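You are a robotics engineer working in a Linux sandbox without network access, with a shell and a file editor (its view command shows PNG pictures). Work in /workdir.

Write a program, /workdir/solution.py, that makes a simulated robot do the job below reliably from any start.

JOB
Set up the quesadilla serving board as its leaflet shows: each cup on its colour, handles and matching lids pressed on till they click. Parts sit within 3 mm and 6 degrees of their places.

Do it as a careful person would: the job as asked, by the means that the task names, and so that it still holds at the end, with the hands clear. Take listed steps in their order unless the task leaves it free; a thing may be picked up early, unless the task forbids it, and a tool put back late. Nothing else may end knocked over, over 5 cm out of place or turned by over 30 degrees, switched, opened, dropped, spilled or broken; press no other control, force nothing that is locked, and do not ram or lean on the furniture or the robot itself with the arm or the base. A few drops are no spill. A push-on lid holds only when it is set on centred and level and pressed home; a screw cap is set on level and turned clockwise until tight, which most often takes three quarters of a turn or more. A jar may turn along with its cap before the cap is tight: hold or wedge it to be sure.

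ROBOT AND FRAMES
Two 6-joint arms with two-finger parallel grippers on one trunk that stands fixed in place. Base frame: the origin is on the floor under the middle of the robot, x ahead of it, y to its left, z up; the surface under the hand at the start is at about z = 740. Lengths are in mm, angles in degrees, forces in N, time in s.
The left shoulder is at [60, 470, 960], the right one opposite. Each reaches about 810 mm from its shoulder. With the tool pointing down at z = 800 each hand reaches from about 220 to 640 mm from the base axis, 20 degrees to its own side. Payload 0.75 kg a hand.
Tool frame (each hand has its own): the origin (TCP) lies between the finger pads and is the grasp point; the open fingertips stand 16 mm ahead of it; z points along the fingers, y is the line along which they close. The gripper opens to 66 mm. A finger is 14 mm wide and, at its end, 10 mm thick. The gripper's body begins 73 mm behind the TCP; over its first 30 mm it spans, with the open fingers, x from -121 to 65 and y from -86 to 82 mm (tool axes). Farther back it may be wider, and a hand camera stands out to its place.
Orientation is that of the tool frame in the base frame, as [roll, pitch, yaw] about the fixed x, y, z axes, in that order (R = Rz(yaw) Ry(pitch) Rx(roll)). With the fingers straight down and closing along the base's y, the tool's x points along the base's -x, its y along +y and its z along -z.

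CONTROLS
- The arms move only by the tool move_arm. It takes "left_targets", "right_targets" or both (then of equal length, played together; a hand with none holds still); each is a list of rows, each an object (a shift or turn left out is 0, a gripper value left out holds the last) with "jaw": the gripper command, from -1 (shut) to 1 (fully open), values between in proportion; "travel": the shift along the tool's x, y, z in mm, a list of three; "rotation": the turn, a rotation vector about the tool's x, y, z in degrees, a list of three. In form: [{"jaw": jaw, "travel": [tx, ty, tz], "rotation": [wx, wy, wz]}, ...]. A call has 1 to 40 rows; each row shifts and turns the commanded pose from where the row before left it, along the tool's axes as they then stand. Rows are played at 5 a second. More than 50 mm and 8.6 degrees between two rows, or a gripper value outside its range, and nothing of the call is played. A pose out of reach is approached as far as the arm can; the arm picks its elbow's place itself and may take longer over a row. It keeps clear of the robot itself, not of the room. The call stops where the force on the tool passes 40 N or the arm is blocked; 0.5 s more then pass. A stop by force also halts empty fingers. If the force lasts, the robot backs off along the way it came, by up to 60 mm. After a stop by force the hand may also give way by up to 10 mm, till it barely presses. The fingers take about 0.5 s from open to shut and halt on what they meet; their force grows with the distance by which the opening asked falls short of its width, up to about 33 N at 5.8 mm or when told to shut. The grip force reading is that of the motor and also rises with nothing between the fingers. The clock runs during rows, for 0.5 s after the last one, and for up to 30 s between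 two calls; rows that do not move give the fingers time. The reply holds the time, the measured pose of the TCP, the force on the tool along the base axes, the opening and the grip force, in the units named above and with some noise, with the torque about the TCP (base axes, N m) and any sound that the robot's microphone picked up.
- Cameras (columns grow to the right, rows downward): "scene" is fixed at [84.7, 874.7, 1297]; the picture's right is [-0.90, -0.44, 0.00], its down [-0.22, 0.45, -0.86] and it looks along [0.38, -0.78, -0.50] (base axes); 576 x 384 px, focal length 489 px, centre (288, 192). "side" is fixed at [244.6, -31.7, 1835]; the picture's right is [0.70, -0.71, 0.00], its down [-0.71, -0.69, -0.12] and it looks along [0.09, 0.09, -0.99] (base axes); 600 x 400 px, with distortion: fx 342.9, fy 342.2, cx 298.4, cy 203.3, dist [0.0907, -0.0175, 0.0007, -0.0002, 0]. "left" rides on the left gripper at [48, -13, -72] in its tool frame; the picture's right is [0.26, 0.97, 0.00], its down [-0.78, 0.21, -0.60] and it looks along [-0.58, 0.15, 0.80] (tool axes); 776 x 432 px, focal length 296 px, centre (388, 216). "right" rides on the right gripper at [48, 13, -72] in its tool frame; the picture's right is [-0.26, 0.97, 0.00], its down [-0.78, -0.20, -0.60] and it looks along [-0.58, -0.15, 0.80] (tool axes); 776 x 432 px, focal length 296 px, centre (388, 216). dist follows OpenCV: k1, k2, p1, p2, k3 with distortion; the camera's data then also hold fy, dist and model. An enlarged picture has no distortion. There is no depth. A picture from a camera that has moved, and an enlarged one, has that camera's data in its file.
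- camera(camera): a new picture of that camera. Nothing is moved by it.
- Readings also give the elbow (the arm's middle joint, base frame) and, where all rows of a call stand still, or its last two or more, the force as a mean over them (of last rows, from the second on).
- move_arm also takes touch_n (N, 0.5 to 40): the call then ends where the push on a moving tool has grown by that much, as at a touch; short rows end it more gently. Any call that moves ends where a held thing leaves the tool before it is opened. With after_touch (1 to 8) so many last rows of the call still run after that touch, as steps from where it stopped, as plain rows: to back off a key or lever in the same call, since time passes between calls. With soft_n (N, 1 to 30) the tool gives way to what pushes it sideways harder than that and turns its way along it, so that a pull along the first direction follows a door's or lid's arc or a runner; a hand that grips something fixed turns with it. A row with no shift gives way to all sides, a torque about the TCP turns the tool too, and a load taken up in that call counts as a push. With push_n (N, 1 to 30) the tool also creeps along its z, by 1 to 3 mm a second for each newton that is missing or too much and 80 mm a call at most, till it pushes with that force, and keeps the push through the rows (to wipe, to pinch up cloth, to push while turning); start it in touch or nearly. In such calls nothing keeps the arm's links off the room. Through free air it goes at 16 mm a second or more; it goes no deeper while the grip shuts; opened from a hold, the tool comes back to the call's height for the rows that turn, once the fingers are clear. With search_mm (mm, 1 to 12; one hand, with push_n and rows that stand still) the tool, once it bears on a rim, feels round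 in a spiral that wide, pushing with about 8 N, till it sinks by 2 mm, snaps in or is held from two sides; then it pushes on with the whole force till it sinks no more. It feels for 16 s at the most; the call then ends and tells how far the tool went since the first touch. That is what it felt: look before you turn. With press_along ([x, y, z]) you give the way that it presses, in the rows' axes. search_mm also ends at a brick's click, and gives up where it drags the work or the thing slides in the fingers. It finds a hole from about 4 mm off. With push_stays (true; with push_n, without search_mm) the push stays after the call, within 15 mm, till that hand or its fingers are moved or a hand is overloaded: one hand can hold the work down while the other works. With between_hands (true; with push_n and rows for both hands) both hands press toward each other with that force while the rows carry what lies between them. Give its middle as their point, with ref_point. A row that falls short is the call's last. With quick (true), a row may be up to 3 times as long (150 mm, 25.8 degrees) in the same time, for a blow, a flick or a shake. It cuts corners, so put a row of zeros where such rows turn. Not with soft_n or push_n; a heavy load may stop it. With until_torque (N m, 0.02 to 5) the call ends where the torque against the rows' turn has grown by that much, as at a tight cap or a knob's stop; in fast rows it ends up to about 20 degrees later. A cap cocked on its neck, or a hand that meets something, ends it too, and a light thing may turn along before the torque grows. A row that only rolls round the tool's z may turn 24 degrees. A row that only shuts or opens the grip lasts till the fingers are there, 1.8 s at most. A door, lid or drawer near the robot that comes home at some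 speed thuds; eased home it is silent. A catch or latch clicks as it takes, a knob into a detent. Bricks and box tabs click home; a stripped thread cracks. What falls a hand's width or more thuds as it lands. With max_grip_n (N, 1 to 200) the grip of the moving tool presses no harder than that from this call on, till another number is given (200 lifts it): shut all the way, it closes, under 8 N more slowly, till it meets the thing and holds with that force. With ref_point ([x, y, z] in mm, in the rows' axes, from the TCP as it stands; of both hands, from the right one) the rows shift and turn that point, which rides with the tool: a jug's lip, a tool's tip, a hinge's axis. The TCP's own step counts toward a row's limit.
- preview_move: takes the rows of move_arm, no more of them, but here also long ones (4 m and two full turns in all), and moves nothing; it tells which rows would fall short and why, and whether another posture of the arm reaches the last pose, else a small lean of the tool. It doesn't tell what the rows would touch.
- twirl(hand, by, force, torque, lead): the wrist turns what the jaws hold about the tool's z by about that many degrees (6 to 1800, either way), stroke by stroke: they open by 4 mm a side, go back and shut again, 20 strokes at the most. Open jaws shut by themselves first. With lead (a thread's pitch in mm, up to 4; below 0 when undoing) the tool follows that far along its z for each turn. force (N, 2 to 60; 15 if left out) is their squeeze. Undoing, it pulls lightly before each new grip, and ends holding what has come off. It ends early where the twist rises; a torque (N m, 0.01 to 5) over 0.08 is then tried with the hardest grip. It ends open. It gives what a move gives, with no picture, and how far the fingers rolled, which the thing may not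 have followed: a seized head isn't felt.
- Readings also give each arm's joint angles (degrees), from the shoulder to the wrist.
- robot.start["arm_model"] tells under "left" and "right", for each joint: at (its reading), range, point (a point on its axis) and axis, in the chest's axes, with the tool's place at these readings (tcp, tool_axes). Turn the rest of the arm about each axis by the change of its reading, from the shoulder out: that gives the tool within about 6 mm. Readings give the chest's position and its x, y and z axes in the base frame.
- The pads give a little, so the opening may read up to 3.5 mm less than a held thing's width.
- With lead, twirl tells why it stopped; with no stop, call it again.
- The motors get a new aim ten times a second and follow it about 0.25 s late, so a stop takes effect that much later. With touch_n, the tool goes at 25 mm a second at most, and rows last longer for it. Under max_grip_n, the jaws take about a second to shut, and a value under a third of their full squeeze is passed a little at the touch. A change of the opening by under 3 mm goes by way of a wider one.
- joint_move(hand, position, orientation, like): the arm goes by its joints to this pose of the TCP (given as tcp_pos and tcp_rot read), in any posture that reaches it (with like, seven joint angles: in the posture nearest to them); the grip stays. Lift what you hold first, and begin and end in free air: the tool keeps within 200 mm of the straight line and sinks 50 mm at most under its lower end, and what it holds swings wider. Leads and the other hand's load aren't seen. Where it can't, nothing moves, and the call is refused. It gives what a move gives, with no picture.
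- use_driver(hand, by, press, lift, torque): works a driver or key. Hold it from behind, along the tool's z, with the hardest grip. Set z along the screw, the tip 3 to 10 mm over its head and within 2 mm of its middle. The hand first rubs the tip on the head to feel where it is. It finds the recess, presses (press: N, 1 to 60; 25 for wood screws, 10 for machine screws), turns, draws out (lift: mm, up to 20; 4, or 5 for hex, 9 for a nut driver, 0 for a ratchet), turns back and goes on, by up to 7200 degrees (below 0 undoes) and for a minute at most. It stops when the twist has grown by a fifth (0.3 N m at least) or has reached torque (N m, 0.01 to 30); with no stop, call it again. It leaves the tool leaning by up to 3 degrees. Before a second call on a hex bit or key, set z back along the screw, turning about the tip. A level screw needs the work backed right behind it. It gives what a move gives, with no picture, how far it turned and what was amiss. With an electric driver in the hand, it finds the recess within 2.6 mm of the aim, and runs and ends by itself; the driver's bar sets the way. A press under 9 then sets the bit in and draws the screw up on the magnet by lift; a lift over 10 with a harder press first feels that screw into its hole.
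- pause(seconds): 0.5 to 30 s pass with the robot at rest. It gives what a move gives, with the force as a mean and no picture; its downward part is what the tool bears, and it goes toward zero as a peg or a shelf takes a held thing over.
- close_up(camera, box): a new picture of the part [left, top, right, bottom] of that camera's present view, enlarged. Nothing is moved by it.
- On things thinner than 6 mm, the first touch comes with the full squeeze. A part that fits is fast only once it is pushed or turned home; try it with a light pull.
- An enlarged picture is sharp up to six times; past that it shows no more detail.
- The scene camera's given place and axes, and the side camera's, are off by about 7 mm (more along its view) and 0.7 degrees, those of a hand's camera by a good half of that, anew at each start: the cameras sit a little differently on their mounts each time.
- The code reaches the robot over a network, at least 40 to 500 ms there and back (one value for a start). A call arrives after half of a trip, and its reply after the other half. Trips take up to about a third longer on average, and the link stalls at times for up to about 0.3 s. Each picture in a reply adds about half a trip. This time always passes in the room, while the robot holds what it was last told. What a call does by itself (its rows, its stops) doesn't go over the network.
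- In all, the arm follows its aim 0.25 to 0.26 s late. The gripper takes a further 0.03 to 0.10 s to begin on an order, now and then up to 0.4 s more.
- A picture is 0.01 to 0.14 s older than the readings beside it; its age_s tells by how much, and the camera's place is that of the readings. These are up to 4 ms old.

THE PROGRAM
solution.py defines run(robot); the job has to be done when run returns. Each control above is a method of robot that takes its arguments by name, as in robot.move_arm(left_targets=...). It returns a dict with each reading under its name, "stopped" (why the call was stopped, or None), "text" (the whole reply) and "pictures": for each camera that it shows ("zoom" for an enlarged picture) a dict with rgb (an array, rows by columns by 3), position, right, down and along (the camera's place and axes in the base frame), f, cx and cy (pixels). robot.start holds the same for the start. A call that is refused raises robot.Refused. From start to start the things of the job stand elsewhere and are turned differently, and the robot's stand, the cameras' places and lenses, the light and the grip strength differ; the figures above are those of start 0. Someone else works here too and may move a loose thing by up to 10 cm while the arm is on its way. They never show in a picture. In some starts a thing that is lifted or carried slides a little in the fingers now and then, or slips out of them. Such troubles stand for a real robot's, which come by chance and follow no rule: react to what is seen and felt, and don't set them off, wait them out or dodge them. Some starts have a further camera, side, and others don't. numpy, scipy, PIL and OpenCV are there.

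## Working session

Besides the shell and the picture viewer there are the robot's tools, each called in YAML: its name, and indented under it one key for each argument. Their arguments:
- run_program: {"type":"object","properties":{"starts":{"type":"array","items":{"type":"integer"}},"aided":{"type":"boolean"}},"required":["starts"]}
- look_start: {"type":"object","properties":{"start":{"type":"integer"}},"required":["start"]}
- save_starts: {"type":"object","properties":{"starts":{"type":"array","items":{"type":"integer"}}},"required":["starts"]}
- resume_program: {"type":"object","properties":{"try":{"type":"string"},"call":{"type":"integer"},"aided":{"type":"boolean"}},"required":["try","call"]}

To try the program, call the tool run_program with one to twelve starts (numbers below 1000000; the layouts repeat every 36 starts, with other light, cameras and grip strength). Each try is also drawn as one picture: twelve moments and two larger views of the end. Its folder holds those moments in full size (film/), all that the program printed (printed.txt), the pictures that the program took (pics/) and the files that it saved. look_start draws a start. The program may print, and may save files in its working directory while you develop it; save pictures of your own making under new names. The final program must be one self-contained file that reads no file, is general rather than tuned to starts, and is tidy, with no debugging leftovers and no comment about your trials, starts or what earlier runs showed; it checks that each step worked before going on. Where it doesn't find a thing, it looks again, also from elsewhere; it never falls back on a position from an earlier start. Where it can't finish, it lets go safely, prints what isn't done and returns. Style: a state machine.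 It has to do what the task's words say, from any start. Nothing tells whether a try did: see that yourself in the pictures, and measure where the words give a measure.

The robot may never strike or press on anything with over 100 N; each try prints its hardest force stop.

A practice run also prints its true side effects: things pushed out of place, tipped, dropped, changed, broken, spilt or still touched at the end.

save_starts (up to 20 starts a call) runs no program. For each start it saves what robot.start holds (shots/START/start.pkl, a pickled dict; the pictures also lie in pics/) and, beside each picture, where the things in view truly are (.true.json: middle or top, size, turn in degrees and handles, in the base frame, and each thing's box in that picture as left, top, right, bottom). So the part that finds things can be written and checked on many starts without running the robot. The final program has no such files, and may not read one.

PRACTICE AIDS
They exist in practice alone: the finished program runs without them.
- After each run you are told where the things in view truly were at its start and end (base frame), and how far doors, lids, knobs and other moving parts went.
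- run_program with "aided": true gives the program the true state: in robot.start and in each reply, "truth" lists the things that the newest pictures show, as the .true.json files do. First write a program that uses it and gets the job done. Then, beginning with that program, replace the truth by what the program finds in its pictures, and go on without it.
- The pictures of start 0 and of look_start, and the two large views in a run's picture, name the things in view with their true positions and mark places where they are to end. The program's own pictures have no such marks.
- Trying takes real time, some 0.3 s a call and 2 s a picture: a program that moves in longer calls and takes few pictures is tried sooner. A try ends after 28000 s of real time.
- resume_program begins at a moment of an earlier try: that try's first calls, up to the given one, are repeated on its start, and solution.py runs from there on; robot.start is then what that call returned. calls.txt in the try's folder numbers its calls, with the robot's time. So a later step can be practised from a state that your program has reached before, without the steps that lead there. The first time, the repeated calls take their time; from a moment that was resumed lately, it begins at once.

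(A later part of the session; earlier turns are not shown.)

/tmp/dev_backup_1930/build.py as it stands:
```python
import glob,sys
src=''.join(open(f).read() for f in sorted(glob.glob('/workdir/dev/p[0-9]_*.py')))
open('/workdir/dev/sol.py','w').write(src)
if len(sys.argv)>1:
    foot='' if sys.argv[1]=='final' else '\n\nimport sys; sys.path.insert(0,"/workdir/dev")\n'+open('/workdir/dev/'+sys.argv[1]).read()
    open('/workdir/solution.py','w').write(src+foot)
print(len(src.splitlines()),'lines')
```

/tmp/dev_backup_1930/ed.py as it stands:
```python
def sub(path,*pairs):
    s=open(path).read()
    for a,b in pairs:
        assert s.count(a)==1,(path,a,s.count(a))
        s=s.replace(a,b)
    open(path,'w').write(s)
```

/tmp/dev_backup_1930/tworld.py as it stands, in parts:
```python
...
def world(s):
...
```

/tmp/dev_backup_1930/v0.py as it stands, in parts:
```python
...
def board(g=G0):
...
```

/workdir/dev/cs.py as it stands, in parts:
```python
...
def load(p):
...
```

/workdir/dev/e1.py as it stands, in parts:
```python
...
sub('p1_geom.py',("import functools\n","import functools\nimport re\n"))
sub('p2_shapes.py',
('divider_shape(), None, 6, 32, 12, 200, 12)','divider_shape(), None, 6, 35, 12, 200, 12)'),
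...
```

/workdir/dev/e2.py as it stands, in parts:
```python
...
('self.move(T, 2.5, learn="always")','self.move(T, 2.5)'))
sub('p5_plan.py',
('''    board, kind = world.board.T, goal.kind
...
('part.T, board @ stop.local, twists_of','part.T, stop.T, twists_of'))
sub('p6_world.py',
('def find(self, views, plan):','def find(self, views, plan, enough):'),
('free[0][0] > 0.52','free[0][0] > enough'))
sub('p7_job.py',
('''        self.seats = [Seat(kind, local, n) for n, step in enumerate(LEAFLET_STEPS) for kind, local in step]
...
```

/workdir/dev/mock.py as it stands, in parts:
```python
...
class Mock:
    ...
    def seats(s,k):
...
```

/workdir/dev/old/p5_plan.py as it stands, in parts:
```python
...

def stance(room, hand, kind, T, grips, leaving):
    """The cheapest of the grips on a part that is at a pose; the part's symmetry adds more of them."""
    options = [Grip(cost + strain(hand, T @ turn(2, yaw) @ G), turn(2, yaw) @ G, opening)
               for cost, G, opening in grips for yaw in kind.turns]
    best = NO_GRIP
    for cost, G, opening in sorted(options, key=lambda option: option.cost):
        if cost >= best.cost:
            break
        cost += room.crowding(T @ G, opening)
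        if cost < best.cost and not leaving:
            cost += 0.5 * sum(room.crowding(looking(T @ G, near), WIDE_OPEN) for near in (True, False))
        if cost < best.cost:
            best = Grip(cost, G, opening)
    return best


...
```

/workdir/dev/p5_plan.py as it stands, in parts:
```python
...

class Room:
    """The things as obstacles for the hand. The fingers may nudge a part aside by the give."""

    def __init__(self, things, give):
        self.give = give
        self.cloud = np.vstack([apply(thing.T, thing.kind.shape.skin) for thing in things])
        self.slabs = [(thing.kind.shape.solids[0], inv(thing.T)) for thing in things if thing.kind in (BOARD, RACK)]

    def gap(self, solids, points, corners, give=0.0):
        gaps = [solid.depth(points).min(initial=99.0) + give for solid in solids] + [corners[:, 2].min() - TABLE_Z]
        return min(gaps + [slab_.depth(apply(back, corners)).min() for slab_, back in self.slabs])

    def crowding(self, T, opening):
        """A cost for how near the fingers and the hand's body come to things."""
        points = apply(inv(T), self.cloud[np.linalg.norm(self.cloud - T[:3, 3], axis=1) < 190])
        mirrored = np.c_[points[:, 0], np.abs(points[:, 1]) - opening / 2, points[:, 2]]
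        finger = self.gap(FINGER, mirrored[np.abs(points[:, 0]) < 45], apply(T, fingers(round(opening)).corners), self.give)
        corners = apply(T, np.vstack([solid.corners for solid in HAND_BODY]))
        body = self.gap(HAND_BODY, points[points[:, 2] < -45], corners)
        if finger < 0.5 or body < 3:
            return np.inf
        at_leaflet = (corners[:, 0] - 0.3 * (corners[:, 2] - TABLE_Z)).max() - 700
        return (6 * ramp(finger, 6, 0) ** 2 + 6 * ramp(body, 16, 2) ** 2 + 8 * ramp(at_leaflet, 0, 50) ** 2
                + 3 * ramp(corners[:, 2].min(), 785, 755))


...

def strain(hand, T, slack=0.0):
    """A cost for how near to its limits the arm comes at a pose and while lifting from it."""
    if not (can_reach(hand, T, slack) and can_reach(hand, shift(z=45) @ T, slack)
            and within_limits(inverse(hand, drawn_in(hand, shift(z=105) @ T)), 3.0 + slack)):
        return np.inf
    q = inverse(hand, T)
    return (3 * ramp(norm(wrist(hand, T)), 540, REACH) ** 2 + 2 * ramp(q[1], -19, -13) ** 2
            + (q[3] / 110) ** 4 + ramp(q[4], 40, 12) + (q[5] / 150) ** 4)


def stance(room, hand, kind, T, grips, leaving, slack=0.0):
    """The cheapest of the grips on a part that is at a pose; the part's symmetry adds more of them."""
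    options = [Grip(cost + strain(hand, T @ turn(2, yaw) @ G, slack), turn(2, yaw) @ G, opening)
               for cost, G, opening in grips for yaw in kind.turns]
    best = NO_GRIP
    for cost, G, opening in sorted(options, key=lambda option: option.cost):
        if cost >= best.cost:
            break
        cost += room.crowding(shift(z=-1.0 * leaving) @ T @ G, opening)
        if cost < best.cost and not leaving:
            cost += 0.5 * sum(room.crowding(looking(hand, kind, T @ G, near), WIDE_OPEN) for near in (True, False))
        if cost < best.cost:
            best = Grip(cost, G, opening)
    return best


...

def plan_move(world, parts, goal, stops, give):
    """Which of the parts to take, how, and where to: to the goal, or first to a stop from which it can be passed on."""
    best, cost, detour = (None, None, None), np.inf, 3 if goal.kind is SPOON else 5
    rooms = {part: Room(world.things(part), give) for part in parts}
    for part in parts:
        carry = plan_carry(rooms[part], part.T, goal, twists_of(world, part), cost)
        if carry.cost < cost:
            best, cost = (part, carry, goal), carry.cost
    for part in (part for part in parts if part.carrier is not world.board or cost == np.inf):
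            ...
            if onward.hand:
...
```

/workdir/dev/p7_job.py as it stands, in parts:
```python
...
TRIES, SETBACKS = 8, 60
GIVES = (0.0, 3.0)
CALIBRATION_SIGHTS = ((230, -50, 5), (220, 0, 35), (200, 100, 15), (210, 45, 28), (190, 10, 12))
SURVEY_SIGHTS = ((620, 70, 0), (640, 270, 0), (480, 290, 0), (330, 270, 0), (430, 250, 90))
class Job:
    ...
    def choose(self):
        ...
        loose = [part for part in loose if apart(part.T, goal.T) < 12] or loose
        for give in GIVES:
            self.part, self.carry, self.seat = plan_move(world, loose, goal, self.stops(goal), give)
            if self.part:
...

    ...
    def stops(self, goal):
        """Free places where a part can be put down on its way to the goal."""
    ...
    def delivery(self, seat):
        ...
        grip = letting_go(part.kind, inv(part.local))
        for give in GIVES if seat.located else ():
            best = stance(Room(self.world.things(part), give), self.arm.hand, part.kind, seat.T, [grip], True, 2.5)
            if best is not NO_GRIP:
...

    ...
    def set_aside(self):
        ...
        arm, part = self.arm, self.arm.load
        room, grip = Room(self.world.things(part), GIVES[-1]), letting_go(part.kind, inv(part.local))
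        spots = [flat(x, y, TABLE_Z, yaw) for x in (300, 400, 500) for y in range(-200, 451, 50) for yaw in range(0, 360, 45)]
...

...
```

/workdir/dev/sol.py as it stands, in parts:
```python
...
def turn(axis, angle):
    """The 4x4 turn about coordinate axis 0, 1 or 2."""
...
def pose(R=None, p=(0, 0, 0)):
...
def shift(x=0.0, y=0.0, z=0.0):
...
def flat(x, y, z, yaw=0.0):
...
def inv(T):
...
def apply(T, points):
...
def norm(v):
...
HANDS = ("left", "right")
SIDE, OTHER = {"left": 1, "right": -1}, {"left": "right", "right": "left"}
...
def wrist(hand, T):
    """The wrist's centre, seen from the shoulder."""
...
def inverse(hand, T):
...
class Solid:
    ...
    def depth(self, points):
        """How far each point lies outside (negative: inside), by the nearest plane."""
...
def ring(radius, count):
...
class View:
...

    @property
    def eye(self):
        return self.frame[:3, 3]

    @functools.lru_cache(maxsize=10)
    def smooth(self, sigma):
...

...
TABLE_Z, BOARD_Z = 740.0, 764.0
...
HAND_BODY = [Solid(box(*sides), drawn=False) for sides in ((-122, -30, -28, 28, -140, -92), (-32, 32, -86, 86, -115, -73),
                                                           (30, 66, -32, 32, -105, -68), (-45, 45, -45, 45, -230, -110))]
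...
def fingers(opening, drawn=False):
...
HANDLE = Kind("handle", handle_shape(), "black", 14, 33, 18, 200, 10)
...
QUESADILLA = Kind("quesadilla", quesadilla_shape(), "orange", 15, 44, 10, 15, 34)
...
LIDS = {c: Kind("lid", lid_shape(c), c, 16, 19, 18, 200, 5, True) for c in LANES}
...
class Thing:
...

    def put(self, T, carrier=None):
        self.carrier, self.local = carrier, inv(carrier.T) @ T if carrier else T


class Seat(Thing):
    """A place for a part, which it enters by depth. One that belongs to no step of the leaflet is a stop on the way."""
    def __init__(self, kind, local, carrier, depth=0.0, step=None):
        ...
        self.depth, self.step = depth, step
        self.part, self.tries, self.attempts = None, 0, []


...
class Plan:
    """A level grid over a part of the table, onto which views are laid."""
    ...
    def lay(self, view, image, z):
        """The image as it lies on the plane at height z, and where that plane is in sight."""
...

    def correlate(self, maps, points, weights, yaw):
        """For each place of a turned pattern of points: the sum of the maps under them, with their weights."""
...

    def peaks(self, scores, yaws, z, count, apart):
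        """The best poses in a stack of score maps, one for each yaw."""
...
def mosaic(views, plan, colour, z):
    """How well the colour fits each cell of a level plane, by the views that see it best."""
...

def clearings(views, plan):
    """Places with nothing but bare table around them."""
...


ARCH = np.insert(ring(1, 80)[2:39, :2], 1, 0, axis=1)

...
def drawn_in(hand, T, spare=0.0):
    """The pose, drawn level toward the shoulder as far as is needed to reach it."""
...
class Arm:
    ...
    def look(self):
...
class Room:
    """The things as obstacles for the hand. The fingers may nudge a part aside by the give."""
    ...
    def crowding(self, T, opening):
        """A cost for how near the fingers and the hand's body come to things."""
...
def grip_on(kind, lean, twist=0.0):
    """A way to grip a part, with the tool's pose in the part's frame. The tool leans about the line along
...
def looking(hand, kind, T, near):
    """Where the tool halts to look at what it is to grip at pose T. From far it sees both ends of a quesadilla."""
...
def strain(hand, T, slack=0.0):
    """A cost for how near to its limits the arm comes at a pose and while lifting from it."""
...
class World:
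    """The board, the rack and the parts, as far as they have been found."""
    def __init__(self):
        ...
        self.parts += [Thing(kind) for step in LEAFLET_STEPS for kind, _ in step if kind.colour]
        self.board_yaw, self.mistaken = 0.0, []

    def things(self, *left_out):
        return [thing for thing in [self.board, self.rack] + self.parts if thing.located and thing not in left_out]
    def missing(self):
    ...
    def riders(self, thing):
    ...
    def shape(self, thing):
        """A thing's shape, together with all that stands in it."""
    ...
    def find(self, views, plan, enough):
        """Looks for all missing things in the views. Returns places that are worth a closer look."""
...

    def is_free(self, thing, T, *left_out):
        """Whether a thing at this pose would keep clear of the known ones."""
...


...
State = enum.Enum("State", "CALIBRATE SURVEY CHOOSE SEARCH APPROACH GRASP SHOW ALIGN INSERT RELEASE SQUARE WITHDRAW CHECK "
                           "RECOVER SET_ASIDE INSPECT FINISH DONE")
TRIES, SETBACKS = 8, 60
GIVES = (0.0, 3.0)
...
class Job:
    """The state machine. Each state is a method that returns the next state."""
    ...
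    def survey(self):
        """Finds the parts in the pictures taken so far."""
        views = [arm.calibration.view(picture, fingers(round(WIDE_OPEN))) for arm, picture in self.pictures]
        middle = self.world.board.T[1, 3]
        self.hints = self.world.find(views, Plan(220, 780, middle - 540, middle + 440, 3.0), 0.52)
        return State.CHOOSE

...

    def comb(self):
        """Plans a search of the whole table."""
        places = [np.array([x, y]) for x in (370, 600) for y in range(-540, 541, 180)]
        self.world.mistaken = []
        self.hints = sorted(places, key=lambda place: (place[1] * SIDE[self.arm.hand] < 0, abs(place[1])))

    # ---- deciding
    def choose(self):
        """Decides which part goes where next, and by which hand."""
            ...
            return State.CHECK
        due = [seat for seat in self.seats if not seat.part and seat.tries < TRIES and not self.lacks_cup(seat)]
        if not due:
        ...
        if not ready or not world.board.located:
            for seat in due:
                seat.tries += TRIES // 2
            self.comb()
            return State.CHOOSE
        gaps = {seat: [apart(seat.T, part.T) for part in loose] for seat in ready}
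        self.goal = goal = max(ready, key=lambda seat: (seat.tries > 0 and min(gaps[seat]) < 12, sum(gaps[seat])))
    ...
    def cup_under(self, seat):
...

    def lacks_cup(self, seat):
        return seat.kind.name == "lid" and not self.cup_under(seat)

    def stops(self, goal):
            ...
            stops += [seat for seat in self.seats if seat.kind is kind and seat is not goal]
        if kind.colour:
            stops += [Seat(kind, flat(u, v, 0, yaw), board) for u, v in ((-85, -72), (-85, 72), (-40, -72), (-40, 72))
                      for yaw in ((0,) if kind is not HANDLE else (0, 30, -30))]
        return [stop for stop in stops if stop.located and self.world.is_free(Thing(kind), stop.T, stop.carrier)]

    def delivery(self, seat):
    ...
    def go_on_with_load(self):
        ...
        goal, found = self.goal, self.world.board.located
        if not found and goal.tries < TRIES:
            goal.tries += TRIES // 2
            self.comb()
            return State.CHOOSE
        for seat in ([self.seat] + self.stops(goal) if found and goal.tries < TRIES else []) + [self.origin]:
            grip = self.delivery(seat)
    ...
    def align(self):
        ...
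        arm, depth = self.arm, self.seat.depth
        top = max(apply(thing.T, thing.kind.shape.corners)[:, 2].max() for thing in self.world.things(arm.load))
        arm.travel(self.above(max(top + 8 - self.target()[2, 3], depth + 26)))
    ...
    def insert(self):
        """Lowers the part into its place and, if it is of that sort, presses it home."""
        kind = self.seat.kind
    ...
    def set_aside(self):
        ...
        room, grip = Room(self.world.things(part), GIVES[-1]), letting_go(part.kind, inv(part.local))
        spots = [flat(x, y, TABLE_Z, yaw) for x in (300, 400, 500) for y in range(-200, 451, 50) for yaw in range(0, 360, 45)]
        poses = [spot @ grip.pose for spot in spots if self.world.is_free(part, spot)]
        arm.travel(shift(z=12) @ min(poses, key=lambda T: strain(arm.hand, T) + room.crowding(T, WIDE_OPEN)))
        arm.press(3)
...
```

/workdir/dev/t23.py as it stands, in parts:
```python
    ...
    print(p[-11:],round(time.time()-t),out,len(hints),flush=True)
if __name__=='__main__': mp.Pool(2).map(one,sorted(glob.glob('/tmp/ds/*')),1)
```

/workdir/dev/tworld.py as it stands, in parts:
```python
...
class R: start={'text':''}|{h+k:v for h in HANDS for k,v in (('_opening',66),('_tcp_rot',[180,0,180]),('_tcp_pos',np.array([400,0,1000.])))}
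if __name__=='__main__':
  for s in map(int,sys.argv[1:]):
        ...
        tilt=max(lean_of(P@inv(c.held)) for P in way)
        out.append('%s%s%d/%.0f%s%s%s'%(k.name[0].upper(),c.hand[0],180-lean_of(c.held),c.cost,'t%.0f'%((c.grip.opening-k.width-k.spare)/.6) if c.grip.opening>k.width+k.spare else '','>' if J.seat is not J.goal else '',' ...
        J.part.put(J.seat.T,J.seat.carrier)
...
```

View /tmp/m.png

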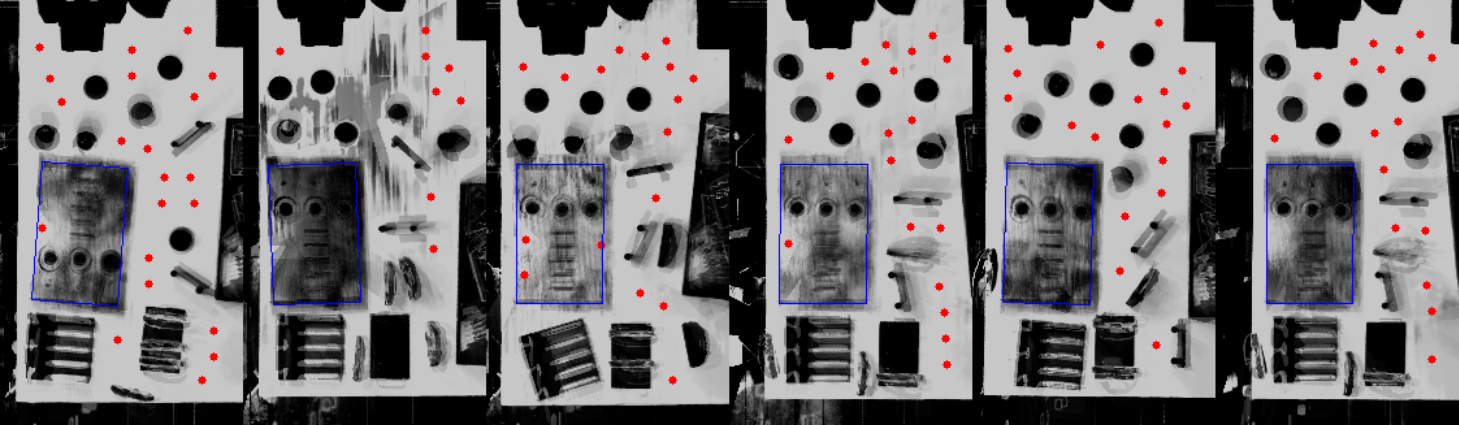

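```bash
cd /workdir/dev; cat > e.py <<'E'
from ed import sub
import re
s=open('p3_seeing.py').read()
a=s.index('def clearings'); b=s.index('ARCH = np')
open('p3_seeing.py','w').write(s[:a]+s[b:])
sub('p3_seeing.py',
('''    def correlate(self''','''    def cover(self, image, points, value, margin=0.0):
        """Sets the cells of an image that lie under some points, or within a margin of them."""
        points = (points[:, None] + ring(margin, 8)).reshape(-1, 3)
        cv2.fillConvexPoly(image, cv2.convexHull(np.rint((points[:, :2] - self.corner) / self.cell).astype(np.int32)), value)

    def correlate(self'''))
sub('p6_world.py',
('''        self.board_yaw, self.mistaken = 0.0, []
''','''        self.board_yaw, self.mistaken = 0.0, []
        self.plan = self.bare = None
'''),
('''    def is_free(self''','''    def survey(self, views):
        """Finds the things, and notes where nothing else is on the table. Returns places that are worth a closer look."""
        middle = self.board.T[1, 3]
        self.plan = Plan(220, 780, middle - 540, middle + 440, 3.0)
        hints = self.find(views, self.plan, 0.52)
        self.bare = np.uint8(cv2.GaussianBlur(mosaic(views, self.plan, "bare", TABLE_Z), (0, 0), 1.0) > 0.6)
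        for thing in self.things():
            if thing.kind is not QUESADILLA:
                self.plan.cover(self.bare, thing.corners, 1, 25)
        return hints

    def clearings(self, kind):
        """Poses in which a part can stand on the table, clear of all else."""
        bare = self.bare.copy()
        bare[[0, -1]] = bare[:, [0, -1]] = 0
        for thing in self.things():
            self.plan.cover(bare, thing.corners, 0)
        room = cv2.distanceTransform(bare, cv2.DIST_L2, 5) * self.plan.cell
        outlying = np.hypot(self.plan.x - 400, 0.5 * self.plan.y) / 100
        score = np.where(room > kind.shape.corners[:, 0].max() + 14, np.minimum(room, 70) / 30 - outlying, -np.inf)
        return [T @ turn(2, yaw) for merit, T in self.plan.peaks([score], [0], TABLE_Z, 12, 70) if merit > -np.inf
                for yaw in ((0,) if kind.round else (0, 45, 90, 135))]

    def is_free(self'''))
sub('p2_shapes.py',
('''    def put(self, T''','''    @property
    def corners(self):
        return apply(self.T, self.kind.shape.corners)

    def put(self, T'''),
('''self.part, self.tries, self.attempts = None, 0, []''','''self.part, self.tries, self.searches, self.attempts = None, 0, 0, []'''))
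sub('p7_job.py',
('''TRIES, SETBACKS = 8, 60''','''TRIES, SEARCHES, SETBACKS = 8, 2, 60'''),
('''        middle = self.world.board.T[1, 3]
        self.hints = self.world.find(views, Plan(220, 780, middle - 540, middle + 440, 3.0), 0.52)
''','''        self.hints = self.world.survey(views)
'''),
('''    def comb(self):
        """Plans a search of the whole table."""
        places = [np.array([x, y]) for x in (370, 600) for y in range(-540, 541, 180)]
        self.world.mistaken = []
        self.hints = sorted(places, key=lambda place: (place[1] * SIDE[self.arm.hand] < 0, abs(place[1])))
''','''    def comb(self, seats):
        """Plans a search of the whole table for what some seats lack, unless that has been done often enough."""
        for seat in seats:
            seat.searches += 1
        if seats[0].searches <= SEARCHES:
            places = [np.array([x, y]) for x in (370, 600) for y in range(-540, 541, 180)]
            self.world.mistaken = []
            self.hints = sorted(places, key=lambda place: (place[1] * SIDE[self.arm.hand] < 0, abs(place[1])))
        return State.CHOOSE
'''),
('''if not seat.part and seat.tries < TRIES and not self.lacks_cup(seat)]''','''if not seat.part and self.is_open(seat)]'''),
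('''            for seat in due:
                seat.tries += TRIES // 2
            self.comb()
            return State.CHOOSE
''','''            return self.comb(due)
'''),
('''    def lacks_cup(self, seat):
        return seat.kind.name == "lid" and not self.cup_under(seat)
''','''    def is_open(self, seat):
        """Whether a seat can be filled and has not been given up."""
        return seat.tries < TRIES and seat.searches <= SEARCHES and (seat.kind.name != "lid" or self.cup_under(seat))
'''),
('''        if kind.colour:
            stops += [Seat(kind, flat(u, v, 0, yaw), board) for u, v in ((-85, -72), (-85, 72), (-40, -72), (-40, 72))
                      for yaw in ((0,) if kind is not HANDLE else (0, 30, -30))]
''','''        if kind.colour:
            stops += [Seat(kind, flat(u, v, 0, yaw), board) for u, v in ((-85, -72), (-85, 72), (-40, -72), (-40, 72))
                      for yaw in ((0,) if kind is not HANDLE else (0, 30, -30))]
            stops += [Seat(kind, T, None) for T in self.world.clearings(kind)]
'''),
('''        if not found and goal.tries < TRIES:
            goal.tries += TRIES // 2
            self.comb()
            return State.CHOOSE
''','''        if not found and goal.searches <= SEARCHES:
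            return self.comb([goal])
'''),
('''        spots = [flat(x, y, TABLE_Z, yaw) for x in (300, 400, 500) for y in range(-200, 451, 50) for yaw in range(0, 360, 45)]
        poses = [spot @ grip.pose for spot in spots if self.world.is_free(part, spot)]
''','''        poses = [spot @ turn(2, yaw) @ grip.pose for spot in self.world.clearings(part.kind) for yaw in part.kind.turns]
'''),
('''max(apply(thing.T, thing.kind.shape.corners)[:, 2].max() for thing''','''max(thing.corners[:, 2].max() for thing'''),
)
E
python e.py; python build.py; cat > tw2.py <<'E'
"planning only, on the stored layouts, with one thing moved at random"
import sys,time,glob,pickle,copy,multiprocessing as mp,cv2
from sol import *; import sol as S, cs, snaps
from tworld import R
cv2.setNumThreads(1); np.set_printoptions(suppress=True,precision=0,linewidth=200)
def prep(p):
    D,V=cs.load(p); W=World(); W.board.put(D['board'])
    for n,T in D['things']:
        th=next((t for t in W.missing() if t.kind.title==n),None)
        if th: th.put(T)
    W.find=lambda *a:[]; W.survey(V); return [(t.kind.title,t.local) for t in [W.board,W.rack]+W.parts[8:]],W.bare
def sim(a):
    name,(things,bare),seed=a; rng=np.random.default_rng(seed); J=Job(R); W=J.world; tops=[W.board,W.rack]+W.parts[8:]
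    for t,(n,T) in zip(tops,things): t.put(T)
    mid=W.board.T[1,3]; W.plan=Plan(220,780,mid-540,mid+440,3.0); W.bare=bare; out=[]; t0=time.time(); note=''
    while seed:
        t=tops[rng.integers(len(tops))]; old=t.T; a=rng.uniform(0,6.3); d=rng.uniform(50,100)
        t.put(shift(d*np.cos(a),d*np.sin(a))@old@turn(2,rng.uniform(-20,20)))
        P=apply(t.T,t.kind.shape.skin)
        ok=P[:,0].min()>235 and P[:,0].max()<715 and P[:,1].max()<mid+430 and all(s.depth(apply(inv(o.T),P)).min()>4 for o in W.things(t,*W.riders(t)) for s in o.kind.shape.solids) and all(s.depth(apply(inv(t.T),apply(o.T,o.kind.shape.skin))).min()>4 for o in W.things(t,*W.riders(t)) for s in t.kind.shape.solids)
        if ok: note='%s->%s'%(t.kind.title,t.T[:2,3]); break
        t.put(old)
    for _ in range(60):
        try:
            if J.choose() is not State.APPROACH: break
        except Trouble as e: out.append('--%s%s'%(J.goal.kind.title,[p.T[:2,3].round().tolist() for p in W.things(*[s.part for s in J.seats]) if p.kind is J.goal.kind])); J.goal.tries=99; continue
        c=J.carry; k=J.part.kind
        if J.seat is not J.goal or c.cost>9: out.append('%s%s%d/%.0f%s'%(k.name[0].upper(),c.hand[0],c.lean,c.cost,'' if J.seat is J.goal else '>b' if J.seat.carrier else '>t'))
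        J.part.put(J.seat.T,J.seat.carrier)
        if J.seat is J.goal: J.seat.part=J.part
    print(name,seed,note,' '.join(out),'%.0fs'%(time.time()-t0),flush=True)
if __name__=='__main__':
    try: L=pickle.load(open('/tmp/lay.pkl','rb'))
    except Exception:
        ps={int(p.split('start')[1])%36:p for p in sorted(glob.glob('/tmp/ds/*'))}
        L={k:prep(p) for k,p in ps.items()}; pickle.dump(L,open('/tmp/lay.pkl','wb'))
    mp.Pool(2).map(sim,[(k,L[k],s and s*100+k) for s in map(int,sys.argv[1:]) for k in sorted(L)],1)
E
time OMP_NUM_THREADS=1 python tw2.py 0
```

```text
1954 lines
1 0  Dl8/0>b Sl0/0>b Sl0/0>b 5s
0 0  Hr40/10>b Ql40/10>b 13s
2 0  Dl-16/1>b Sl0/0>b Sl0/0>b Ql16/0>b Qr24/11 21s
4 0  Ql-24/15 11s
5 0   4s
3 0  Dl8/1>b Sl0/0>b Sl0/0>b Ql0/0>b Qr-24/9 Ql-24/17 44s
7 0   4s
6 0  Sl24/2>b Qr24/2>b Ql40/4>b 21s
8 0  Cl48/11 Ql-24/17 14s
9 0  Cr48/12 Sl16/1>b Ql48/14>b 14s
10 0  Hr40/10 7s
11 0  Ql24/11 Ql-24/12 18s
13 0  Ql24/10 Ql-24/15 23s
12 0  Dl-16/1>b Sl0/0>b Sl0/0>b Ql8/0>b Qr48/11>t Ql40/15>b 44s
14 0  Hl40/11 Dl-16/1>b Dl-16/1>b --green lid[[633.0, 28.0]] Ql8/1>b Ql8/0>b 24s
16 0  Sl24/2>b 4s
15 0  Hr16/1>b Hl40/11 Ql24/14 Ql48/11>b 19s
17 0  Ql-24/10 10s
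18 0  Hr0/0>b Ql24/13 Qr40/10>b 26s
19 0  Hr48/13 Dl-16/3>b Dl-16/3>b Dl-16/3>b Sl0/0>b Ql24/1>b Ql16/1>b Ql16/1>b Qr40/5>t 35s
real	3m32.998s
user	6m16.918s
sys	0m0.519s
```

```bash
cd /workdir/dev; python - <<'E'
from sol import *
np.set_printoptions(suppress=True,precision=1,linewidth=200)
k=LIDS['green']; T=flat(633,28,740); W=World(); W.board.put(flat(396,14,764,94)); room=Room([W.board],0)
for hand in HANDS:
  for lean in range(32,81,8):
    G=grip_on(k,lean).pose
    best=min((T@turn(2,y)@G for y in k.turns),key=lambda P:norm(wrist(hand,P)))
    P=best
    print(hand,lean,'reach %.0f %.0f'%(norm(wrist(hand,P)),norm(wrist(hand,shift(z=45)@P))),inverse(hand,P),inverse(hand,drawn_in(hand,shift(z=105)@P))[1].round(),'strain',strain(hand,P),'crowd',room.crowding(P,34),[room.crowding(looking(hand,k,P,n),66) for n in (0,1)],'low',apply(P,fingers(34).corners)[:,2].min().round(),apply(P,np.vstack([s.corners for s in HAND_BODY]))[:,2].min().round())
for hand in HANDS:
  for lean in range(-32,-81,-8):
    G=grip_on(k,lean).pose
    P=min((T@turn(2,y)@G for y in k.turns),key=lambda P:norm(wrist(hand,P)))
    print(hand,lean,'reach %.0f %.0f'%(norm(wrist(hand,P)),norm(wrist(hand,shift(z=45)@P))),inverse(hand,P),'strain',strain(hand,P),'crowd',room.crowding(P,34),'low',apply(P,np.vstack([s.corners for s in HAND_BODY]))[:,2].min().round())
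E
```

```text
left 32 reach 617 617 [-36.4   2.1   0.   -5.5  56.3  10.4] -18.0 strain inf crowd 0.0 [np.float64(0.0), np.float64(0.0)] low 750.0 791.0
left 40 reach 595 593 [-36.   -7.2  22.1  -9.9  35.8  14.9] -16.0 strain inf crowd 0.7317361007184672 [np.float64(0.0), np.float64(0.0)] low 750.0 778.0
left 48 reach 575 573 [-35.7 -12.2  36.5 -21.3  19.3  26.5] -23.0 strain inf crowd 2.107212386780054 [np.float64(0.0), np.float64(0.0)] low 751.0 764.0
left 56 reach 560 556 [-35.4 -13.8  44.7 -66.9   8.7  72.1] -26.0 strain inf crowd 4.0738648860867706 [np.float64(0.0), np.float64(1.0857329969480132)] low 751.0 750.0
left 64 reach 550 543 [ -35.1  -13.4   49.6 -137.7   13.3  142.8] -27.0 strain inf crowd inf [np.float64(0.6681251060745013), np.float64(2.7820588286742916)] low 752.0 736.0
left 72 reach 545 536 [ -34.9  -11.5   51.8 -155.8   24.   160.8] -26.0 strain inf crowd inf [np.float64(6.986243157713341), inf] low 752.0 723.0
left 80 reach 546 534 [ -34.8   -8.3   51.6 -162.    34.5  166.8] -24.0 strain inf crowd inf [inf, inf] low 746.0 711.0
right 32 reach 652 652 [40.3  2.   0.   3.  56.2 -5.6] -18.0 strain inf crowd 0.0 [np.float64(0.0), np.float64(0.0)] low 750.0 791.0
right 40 reach 629 628 [40.2  3.6  0.   4.3 46.6 -6.7] -16.0 strain inf crowd 0.7317361007184672 [np.float64(0.0), np.float64(0.0)] low 750.0 778.0
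right 48 reach 610 607 [40.   5.5  0.   6.2 36.7 -8.4] -14.0 strain inf crowd 2.107212386780054 [np.float64(0.0), np.float64(0.0)] low 751.0 764.0
right 56 reach 594 590 [ 39.8  -3.3  22.6  16.3  15.4 -18.7] -16.0 strain inf crowd 4.0738648860867706 [np.float64(0.0), np.float64(1.0857329969480132)] low 751.0 750.0
right 64 reach 583 577 [ 39.7  -5.   31.3  92.5   4.8 -94.9] -18.0 strain inf crowd inf [np.float64(0.815096848273388), np.float64(3.9798555693897946)] low 752.0 736.0
right 72 reach 578 569 [  39.6   -3.9   34.9  158.    13.9 -160.3] -19.0 strain inf crowd inf [inf, inf] low 752.0 723.0
right 80 reach 578 567 [  39.5   -1.1   34.9  166.8   24.4 -168.9] -17.0 strain inf crowd inf [inf, inf] low 746.0 711.0
left -32 reach 612 612 [ -36.3    2.4    0.    -5.6   56.  -169.5] strain inf crowd 1.1146902117847437 low 778.0
left -40 reach 590 588 [ -35.9   -8.8   26.3  -10.6   33.3 -164.1] strain inf crowd 7.064562545256773 low 756.0
left -48 reach 572 568 [ -35.6  -12.8   38.7  -23.4   17.8 -151.3] strain inf crowd inf low 733.0
left -56 reach 558 552 [-35.3 -13.8  46.1 -75.2   8.3 -99.5] strain inf crowd inf low 712.0
left -64 reach 548 541 [ -35.1  -13.1   50.3 -140.3   14.1  -34.4] strain inf crowd inf low 691.0
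left -72 reach 545 535 [ -34.9  -10.9   52.  -156.4   24.7  -18.5] strain inf crowd inf low 671.0
left -80 reach 546 534 [ -34.7   -7.4   51.2 -162.2   34.9  -13. ] strain inf crowd inf low 653.0
right -32 reach 647 646 [ 40.3   2.3   0.    3.   55.8 174.3] strain inf crowd 1.4474766343536025 low 778.0
right -40 reach 624 623 [ 40.1   4.    0.    4.3  46.2 173.2] strain inf crowd inf low 756.0
right -48 reach 606 603 [ 39.9   4.9   2.4   6.5  35.  171.2] strain inf crowd inf low 733.0
right -56 reach 591 586 [ 39.8  -4.   25.2  18.6  13.6 159. ] strain inf crowd inf low 712.0
right -64 reach 582 575 [ 39.7  -4.9  32.4 106.6   5.   71. ] strain inf crowd inf low 691.0
right -72 reach 577 568 [ 39.6  -3.4  35.2 159.1  14.6  18.6] strain inf crowd inf low 671.0
right -80 reach 579 567 [ 39.5  -0.2  34.4 167.   24.8  10.9] strain inf crowd inf low 653.0
```

```bash
cd /workdir; python - <<'E'
import pickle,glob,sys
sys.path.insert(0,'dev')
import sol as S, numpy as np
from scipy.spatial.transform import Rotation
s=pickle.load(open(sorted(glob.glob('shots/*/start.pkl'))[0],'rb'))
for j in s['arm_model']['left']['joints'] if 'joints' in s['arm_model']['left'] else s['arm_model']['left']: print(j)
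T=S.pose(Rotation.from_euler('xyz',s['left_tcp_rot'],degrees=True).as_matrix(),s['left_tcp_pos']); print(S.inverse('left',T).round(1), s['left_joint angles'])
E
```

```text
at
range
point
axis
slides
tcp
tool_axes
[-24.5 -71.2  77.5   0.2  84.4 -24.4] [24.5, 7.5, 0.0, 88.7, -0.1, 84.4, 24.4]
```

```bash
cd /workdir; python - <<'E'
import pickle,glob,sys
s=pickle.load(open(sorted(glob.glob('shots/*/start.pkl'))[0],'rb'))
m=s['arm_model']['left']; print(m['at'],m['range'])
E
```

```text
[24.5, 7.55, 0.0, 88.69, -0.09, 84.44, 24.4] [[-175.0, 175.0], [-104.0, 70.0], [0.0, 0.0], [2.0, 178.0], [-175.0, 175.0], [-105.0, 126.0], [-175.0, 175.0]]
```

```bash
cd /workdir/dev; cat > e.py <<'E'
from ed import sub
sub('p5_plan.py',
('''    """The things as obstacles for the hand. The fingers may nudge a part aside by the give."""

    def __init__(self, things, give):
        self.give = give
''','''    """The things as obstacles for the hand. The fingers may nudge a part aside by the give,
    and the joints may use up the slack of the margin that is kept from their limits."""

    def __init__(self, things, give, slack):
        self.give, self.slack = give, slack
'''),
('''def strain(hand, T, slack=0.0):''','''def strain(hand, T, slack=0.0):'''),
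('''def stance(room, hand, kind, T, grips, leaving, slack=0.0):''','''def stance(room, hand, kind, T, grips, leaving):'''),
('''turn(2, yaw) @ G, slack), turn''','''turn(2, yaw) @ G, room.slack), turn'''),
('''def plan_move(world, parts, goal, stops, give):''','''def plan_move(world, parts, goal, stops, leeway):'''),
('''Room(world.things(part), give) for''','''Room(world.things(part), *leeway) for'''),
('''

class Room:''','''

LEEWAYS = ((0.0, 0.0), (3.0, 0.0), (3.0, 2.5))


class Room:'''))
sub('p7_job.py',
('''GIVES = (0.0, 3.0)
''',''),
('''        for give in GIVES:
            self.part, self.carry, self.seat = plan_move(world, loose, goal, self.stops(goal), give)''','''        for leeway in LEEWAYS:
            self.part, self.carry, self.seat = plan_move(world, loose, goal, self.stops(goal), leeway)'''),
('''        for give in GIVES if seat.located else ():
            best = stance(Room(self.world.things(part), give), self.arm.hand, part.kind, seat.T, [grip], True, 2.5)''',
'''        for give, slack in LEEWAYS if seat.located else ():
            best = stance(Room(self.world.things(part), give, 2.5 + slack / 3), self.arm.hand, part.kind, seat.T, [grip], True)'''),
('''Room(self.world.things(part), GIVES[-1])''','''Room(self.world.things(part), *LEEWAYS[-1])'''))
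E
python e.py; python build.py; time OMP_NUM_THREADS=1 python tw2.py 1 2 | grep -v "^$" | cut -c1-170
```

```text
1957 lines
1 101 white cup->[ 559. -164.] Dl8/0>b Sl0/0>b Sl0/0>b 5s
0 100 quesadilla->[655. 394.] Hr40/10>b Ql40/10>b 15s
2 102 green cup->[ 415. -569.] Dl-16/1>b Sl0/0>b Sl0/0>b Ql16/0>b Qr24/11 22s
4 104 green lid->[ 391. -322.] Ql-24/15 9s
5 105 white lid->[ 559. -299.]  4s
3 103 red cup->[ 492. -383.] Dl8/1>b Sl0/0>b Sl0/0>b Ql0/0>b Qr-24/9 Ql-24/17 54s
6 106 handle->[628.  55.] Hr16/0>b Hl40/19 Sl24/2>b Qr24/2>b Ql40/4>b 29s
7 107 green lid->[ 430. -280.]  4s
8 108 quesadilla->[689. 370.] Cl48/11 Ql-24/14 15s
9 109 red lid->[ 626. -396.] Cr48/12 Sl16/1>b Ql48/14>b 15s
10 110 red lid->[ 561. -405.] Hr40/10 7s
11 111 green cup->[ 328. -162.] Ql24/11 Ql-24/12 20s
12 112 handle->[ 636. -314.] Dl-16/1>b Sl0/0>b Sl0/0>b Ql8/0>b Qr48/11>t Ql40/15>b 45s
13 113 red cup->[ 653. -108.] Ql24/10 Ql-24/15 28s
15 115 green lid->[ 671. -281.] Hr16/1>b Hl40/11 Ql24/14 Ql48/11>b 22s
14 114 white cup->[ 580. -298.] Hl40/11 Dl-16/1>b Dl-16/1>b Ll48/10 Ql8/1>b Ql8/0>b 25s
16 116 handle->[ 638. -186.] Sl24/2>b 3s
17 117 handle->[600. -41.] Ql-24/10 9s
18 118 white cup->[ 664. -452.] Hr0/0>b Ql24/13 Qr40/10>b 35s
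19 119 quesadilla->[ 634. -134.] Hr48/13 Dl-16/3>b Dl-16/3>b Dl-16/3>b Sl0/0>b Ql24/1>b Ql16/1>b Qr24/9 34s
0 200 green lid->[ 339. -135.] Hr40/10>b Ql40/10>b 10s
1 201 red cup->[ 396. -416.] Dl8/0>b Sl0/0>b Sl0/0>b 5s
2 202 green cup->[ 515. -428.] Dl-16/1>b Sl0/0>b Sl0/0>b Ql16/0>b Qr24/11 17s
4 204 quesadilla->[564. 362.] Ql-24/15 9s
5 205 green cup->[ 286. -169.]  4s
6 206 quesadilla->[532. 250.] Sl24/2>b Qr24/2>b Ql40/4>b 21s
3 203 red cup->[ 426. -296.] Dl8/1>b Sl0/0>b Sl0/0>b Ql0/0>b Qr-24/9 Ql-24/17 48s
7 207 handle->[559.  84.]  4s
9 209 green lid->[ 496. -208.] Cr48/12 Sl16/1>b Ql48/14>b 14s
10 210 handle->[ 521. -134.] Hr0/4>b Hr40/10 14s
11 211 handle->[ 550. -116.] Ql24/11 Ql-24/12 19s
8 208 quesadilla->[576. 259.] Cl48/11 Ql-24/18 --quesadilla[[576.0, 259.0], [600.0, 280.0]] --quesadilla[[576.0, 259.0], [600.0, 280.0]] 95s
12 212 white lid->[ 362. -351.] Dl-16/1>b Sl0/0>b Sl0/0>b Ql8/0>b Qr48/11>t Ql40/15>b 49s
13 213 quesadilla->[659. 357.] Ql-24/15 12s
15 215 quesadilla->[611. 247.] Hr16/1>b Hl40/11 Ql48/11>b 12s
16 216 quesadilla->[546. 163.] Sl24/2>b 4s
14 214 quesadilla->[515. 232.] Hl40/11 Dl-16/1>b Dl-16/1>b Ll48/10 Ql8/1>b Ql8/0>b 28s
17 217 green lid->[ 662. -282.] Ql-24/10 11s
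18 218 quesadilla->[647. -39.] Hr0/0>b Ql24/13 Qr48/18>b 33s
19 219 handle->[ 614. -122.] Hr48/13 Dl-16/3>b Dl-16/3>b Dl-16/3>b Sl0/0>b Ql24/1>b Ql16/1>b Ql16/1>b Qr40/5>t 41s
real	7m14.372s
user	12m52.970s
sys	1m3.050s
```

```bash
cd /workdir/dev; cat lg.sh; for r in /workdir/runs/024_start*; do echo $r | tail -c 8; grep -E "!! (ALIGN|INSERT|GRASP|APPROACH|CHOOSE|CHECK|SHOW|RELEASE|WITHDRAW|SQUARE|SEARCH|RECOVER)|NOT OK" $r/printed.txt | cut -c1-100 | sed 's/  */ /g' | awk '{printf "%s; ", $0} END {print ""}' | sed 's/!! //g; s/into its place//g; s/checked//g'; done
```

```text
#!/bin/bash
# lg.sh RUN [from to]: short log, or the full log between two call numbers
d=$(ls -d /workdir/runs/$1* /tmp/mock/$1 2>/dev/null|head -1)
if [ -z "$2" ]; then grep -e '=====' -e 'play push' -e '!!' -e 'RELEASE' -e heard -e 'out of reach' -e checked -e shown -e 'spot' $d/log.txt | sed -e 's/ | stopped in row . (.* hand)//' -e 's/play push_n=/P/' -e 's/ search_mm=/s/' -e 's/ grip [0-9.]*//' -e 's/the \(left\|right\) went:/went/' -e 's/  */ /g' | cut -c1-170
else awk -v a=$2 -v b=$3 '$1>=a && $1<=b' $d/log.txt | sed 's/  */ /g' | cut -c1-220; fi
start80

start81

start82

start83

start84

start85

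start86

start87

start88

start89

start90

start91
```

```bash
cd /workdir/dev; for r in /workdir/runs/024_start*; do echo -n "$r " | tail -c 8; grep -E "!! [A-Z]+|NOT OK" $r/log.txt | cut -c1-70 | sed 's/  */ /g' | awk '{printf "%s; ", $0} END {print ""}' | sed 's/!! //g; s/into its place//g; s/checked//g; s/ the / /g'; done; cat devlog.py | head -70
```

```text
start80 77 INSERT: handle did not click; 185 INSERT: divider does not go down ; 302 APPROACH: red cup is not where it was; 546 INSERT: spoon does not go down ; 600 ALIGN: spoon seems to have moved in fingers; 
start81 309 INSERT: white cup does not go down ; 
start82 227 ALIGN: board is not where it was; 259 INSERT: divider does not go down ; 527  spoon [-0.2 0.5 0.1 0.3 -4.7 0.2] NOT OK TRUE [-3.0 0; 552 INSERT: spoon does not go down ; 619 INSERT: spoon seems to have moved in fingers; 
start83 700 Not done: a green cup is not in its place.; 700 Not done: a green lid is not in its place.; 
start84 718 ALIGN: something holds up quesadilla; 
start85 72 INSERT: handle did not click; 460 INSERT: spoon does not go down ; 
start86 315 ALIGN: right arm did not get there: stopped in row 7 (right; 403 CHOOSE: no way found to bring a green lid to its place; 406 CHOOSE: no way found to bring a green lid to its place; 407 CHOOSE: no way found to bring a green lid to its place; 408 CHOOSE: no way found to bring a green lid to its place; 409 CHOOSE: no way found to bring a green lid to its place; 410 CHOOSE: no way found to bring a green lid to its place; 411 CHOOSE: no way found to bring a green lid to its place; 412 CHOOSE: no way found to bring a green lid to its place; 759 INSERT: quesadilla does not go down ; 795  quesadilla [ 3.5 -1.7 -0.0 -0.2 -0.0 -0.2] NOT OK TRUE [-2; 891 Not done: a green lid is not in its place.;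 
start87 
start88 501 INSERT: spoon seems to have moved in fingers; 
start89 
start90 220 INSERT: divider does not go down ; 245 INSERT: divider does not go down ; 587 INSERT: spoon does not go down ; 617 INSERT: spoon does not go down ; 645 INSERT: spoon does not go down ; 672 INSERT: spoon does not go down ; 698 INSERT: spoon does not go down ; 725 INSERT: spoon does not go down ; 839  quesadilla [ 3.4 2.7 -0.2 -0.4 -0.0 0.5] NOT OK TRUE [2.; 921  quesadilla [-2.1 -1.1 -0.1 0.2 -0.0 -0.0] NOT OK TRUE [1.; 929 GRASP: hand does not get to quesadilla; 1013  quesadilla [-4.6 -0.2 -0.1 -0.1 0.0 -0.4] NOT OK TRUE [-; 1051  quesadilla [ 1.8 1.8 -0.1 0.1 -0.0 0.5] NOT OK TRUE [0; 1089  quesadilla [ 1.6 1.7 -0.1 0.1 -0.0 -0.1] NOT OK TRUE [0; 
start91 231 CHOOSE: no way found to bring a divider to its place; 232 CHOOSE: no way found to bring a divider to its place; 233 CHOOSE: no way found to bring a divider to its place; 234 CHOOSE: no way found to bring a divider to its place; 235 CHOOSE: no way found to bring a divider to its place; 236 CHOOSE: no way found to bring a divider to its place; 237 CHOOSE: no way found to bring a divider to its place; 238 CHOOSE: no way found to bring a divider to its place; 239 CHOOSE: no way found to bring a divider to its place; 240 CHOOSE: no way found to bring a divider to its place; 241 CHOOSE: no way found to bring a divider to its place; 242 CHOOSE: no way found to bring a divider to its place; 344 INSERT: red lid did not click; 448 INSERT: spoon does not go down ; 511 INSERT: spoon seems to have moved in fingers; 592 GRASP: hand does not get to spoon; 646 GRASP: right arm did not get there: stopped in row 6 (right; 897 Not done: a divider is not in its place.; 897 Not done: a divider is not in its place.; 897 Not done: a divider is not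 in its place.; 
"dev only: logging hooks, applied to the solution's globals"
import numpy as np, cv2, os, dbg, types, time, builtins, pickle
np.set_printoptions(suppress=True,precision=1,linewidth=220,floatmode='fixed')
def hook(g,robot,pics=True):
    S=types.SimpleNamespace(**g); Arm,World,Job=g['Arm'],g['World'],g['Job']
    os.makedirs('dbg',exist_ok=True); log=open('log.txt','w'); st={'quiet':0}
    def say(*a): print(robot.n,*a,file=log,flush=True)
    def pr(*a): say('!!',*a); builtins.print(robot.n,*a)
    g['say']=say; g['print']=pr
    follow=Arm.follow
    def f(s,poses,*a,**k):
        try: return follow(s,poses,*a,**k)
        finally:
            T=s.tool; W=poses[-1]
            say('move',s.hand[0],len(poses),W[:3,3],'err',T[:3,3]-W[:3,3],'%.1f'%S.norm(S.rotvec(T@S.inv(W))),'Fz',s.reply[s.hand+'_contact_force'][2],'op',s.opening,sound(s.reply))
    Arm.follow=f
    def sound(r):
        t=[l for l in r['text'].split('\n') if not l.startswith(('left_','right_','time_s','chest')) and l.strip() and 'joints allow' not in l]
        return ' | '.join(t).replace('; the commanded pose is now the measured one','').replace('tool went since the first touch','went').replace('it sank and bears again, or is held from two sides','sank')[:300]
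    play=Arm.play
    def p(s,rows,**k):
        r=play(s,rows,**k)
        if k: say('play',' '.join('%s=%s'%(a,b) for a,b in k.items() if a!='press_along'),s.tool[:3,3],'op',s.opening,'grip',s.reply[s.hand+'_grip_force'],'F',np.array(s.reply[s.hand+'_contact_force']),sound(s.reply))
        return r
    Arm.play=p
    fit=World.fit; cnt=[0]
    def w(s,views,thing,T,sigma,*a,**k):
        r=fit(s,views,thing,T,sigma,*a,**k)
        if st['quiet']: return r
        cnt[0]+=1
        say('fit',cnt[0],thing.kind.title,'sup %.2f seen %.0f share %.2f'%(r.support,r.seen,r.share),'d',S.offset(T,r.T),'at',r.T[:3,3])
        if pics:
            im=np.hstack([dbg.draw(S,v,[(s.shape(thing),r.T,s.blockers(thing,r.T))]+([(S.fingers(round(thing.carrier.opening),True),views[0].tool)] if v is not views[0] and isinstance(thing.carrier,Arm) else [])) for v in views[:2]]); cv2.putText(im,'%d #%d %s %.2f'%(robot.n,cnt[0],thing.kind.title,r.support),(5,425),0,.6,(0,255,0),2)
            cv2.imwrite('dbg/%03d.jpg'%cnt[0],im)
        return r
    World.fit=w
    track=g['track']
    def tr(views,shape,T,sigma,*a,**k):
        r=track(views,shape,T,sigma,*a,**k)
        if len(shape.corners)==len(S.fingers(10,True).corners): say('fingers sup %.2f seen %.0f'%(r.support,r.seen),S.offset(T,r.T))
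        return r
    g['track']=tr
    spot=World.spot
    def sp(s,views,plan,thing,*a):
        st['quiet']+=1
        try: r=spot(s,views,plan,thing,*a)
        finally: st['quiet']-=1
        say('spot',thing.kind.title,' '.join('%.2f(%d,%d,%d)'%(m,T[0,3],T[1,3],S.yaw_of(T)) for m,T in r[:7])); return r
    World.spot=sp
    look=Arm.look; snaps=open('snaps.pkl','wb')
    def lk(s):
        v=look(s); J=st.get('job')
        if J:
            W=J.world; allt=[W.board,W.rack]+W.parts
            pickle.dump(dict(n=robot.n,hand=s.hand,frame=v.frame,tool=v.tool,op=s.opening,state=st['state'],part=allt.index(J.part) if J.part else -1,truth=getattr(robot,'truth',None),cal=(s.calibration.values,s.calibration.mount),
              things=[(t.kind.title,t.T.copy() if t.located else None,'table' if t.carrier is None else 'hand' if isinstance(t.carrier,Arm) else t.carrier.kind.name) for t in allt]),snaps); snaps.flush()
        return v
    Arm.look=lk
    known={}
    def true_offset(seat):
        T=getattr(robot,'truth',None); T=T['things'] if isinstance(T,dict) else T or []
        for t in T:
            if t['name']=='serving board': known['B']=S.flat(*t['centre'][:2],764,t['yaw'])
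        if 'B' not in known or not seat.located: return ''
        B=known['B']; B=B if abs((S.yaw_of(B)-S.yaw_of(seat.carrier.T)+180)%360-180)<90 else B@S.turn(2,180)
        B=S.flat(*B[:3,3],S.yaw_of(B)); P=B@seat.local@S.shift(z=seat.kind.height/2)
        c=[t for t in T if seat.kind.name in t['name'] and S.norm(np.array(t['centre'])-P[:3,3])<25]
        return 'TRUE %s yaw %.0f tilt %s'%(S.apply(S.inv(P),c[0]['centre']),(c[0]['yaw']-S.yaw_of(B)+90)%180-90,c[0]['tilt']) if c else ''
    step=Job.step
    def stp(s,state):
```

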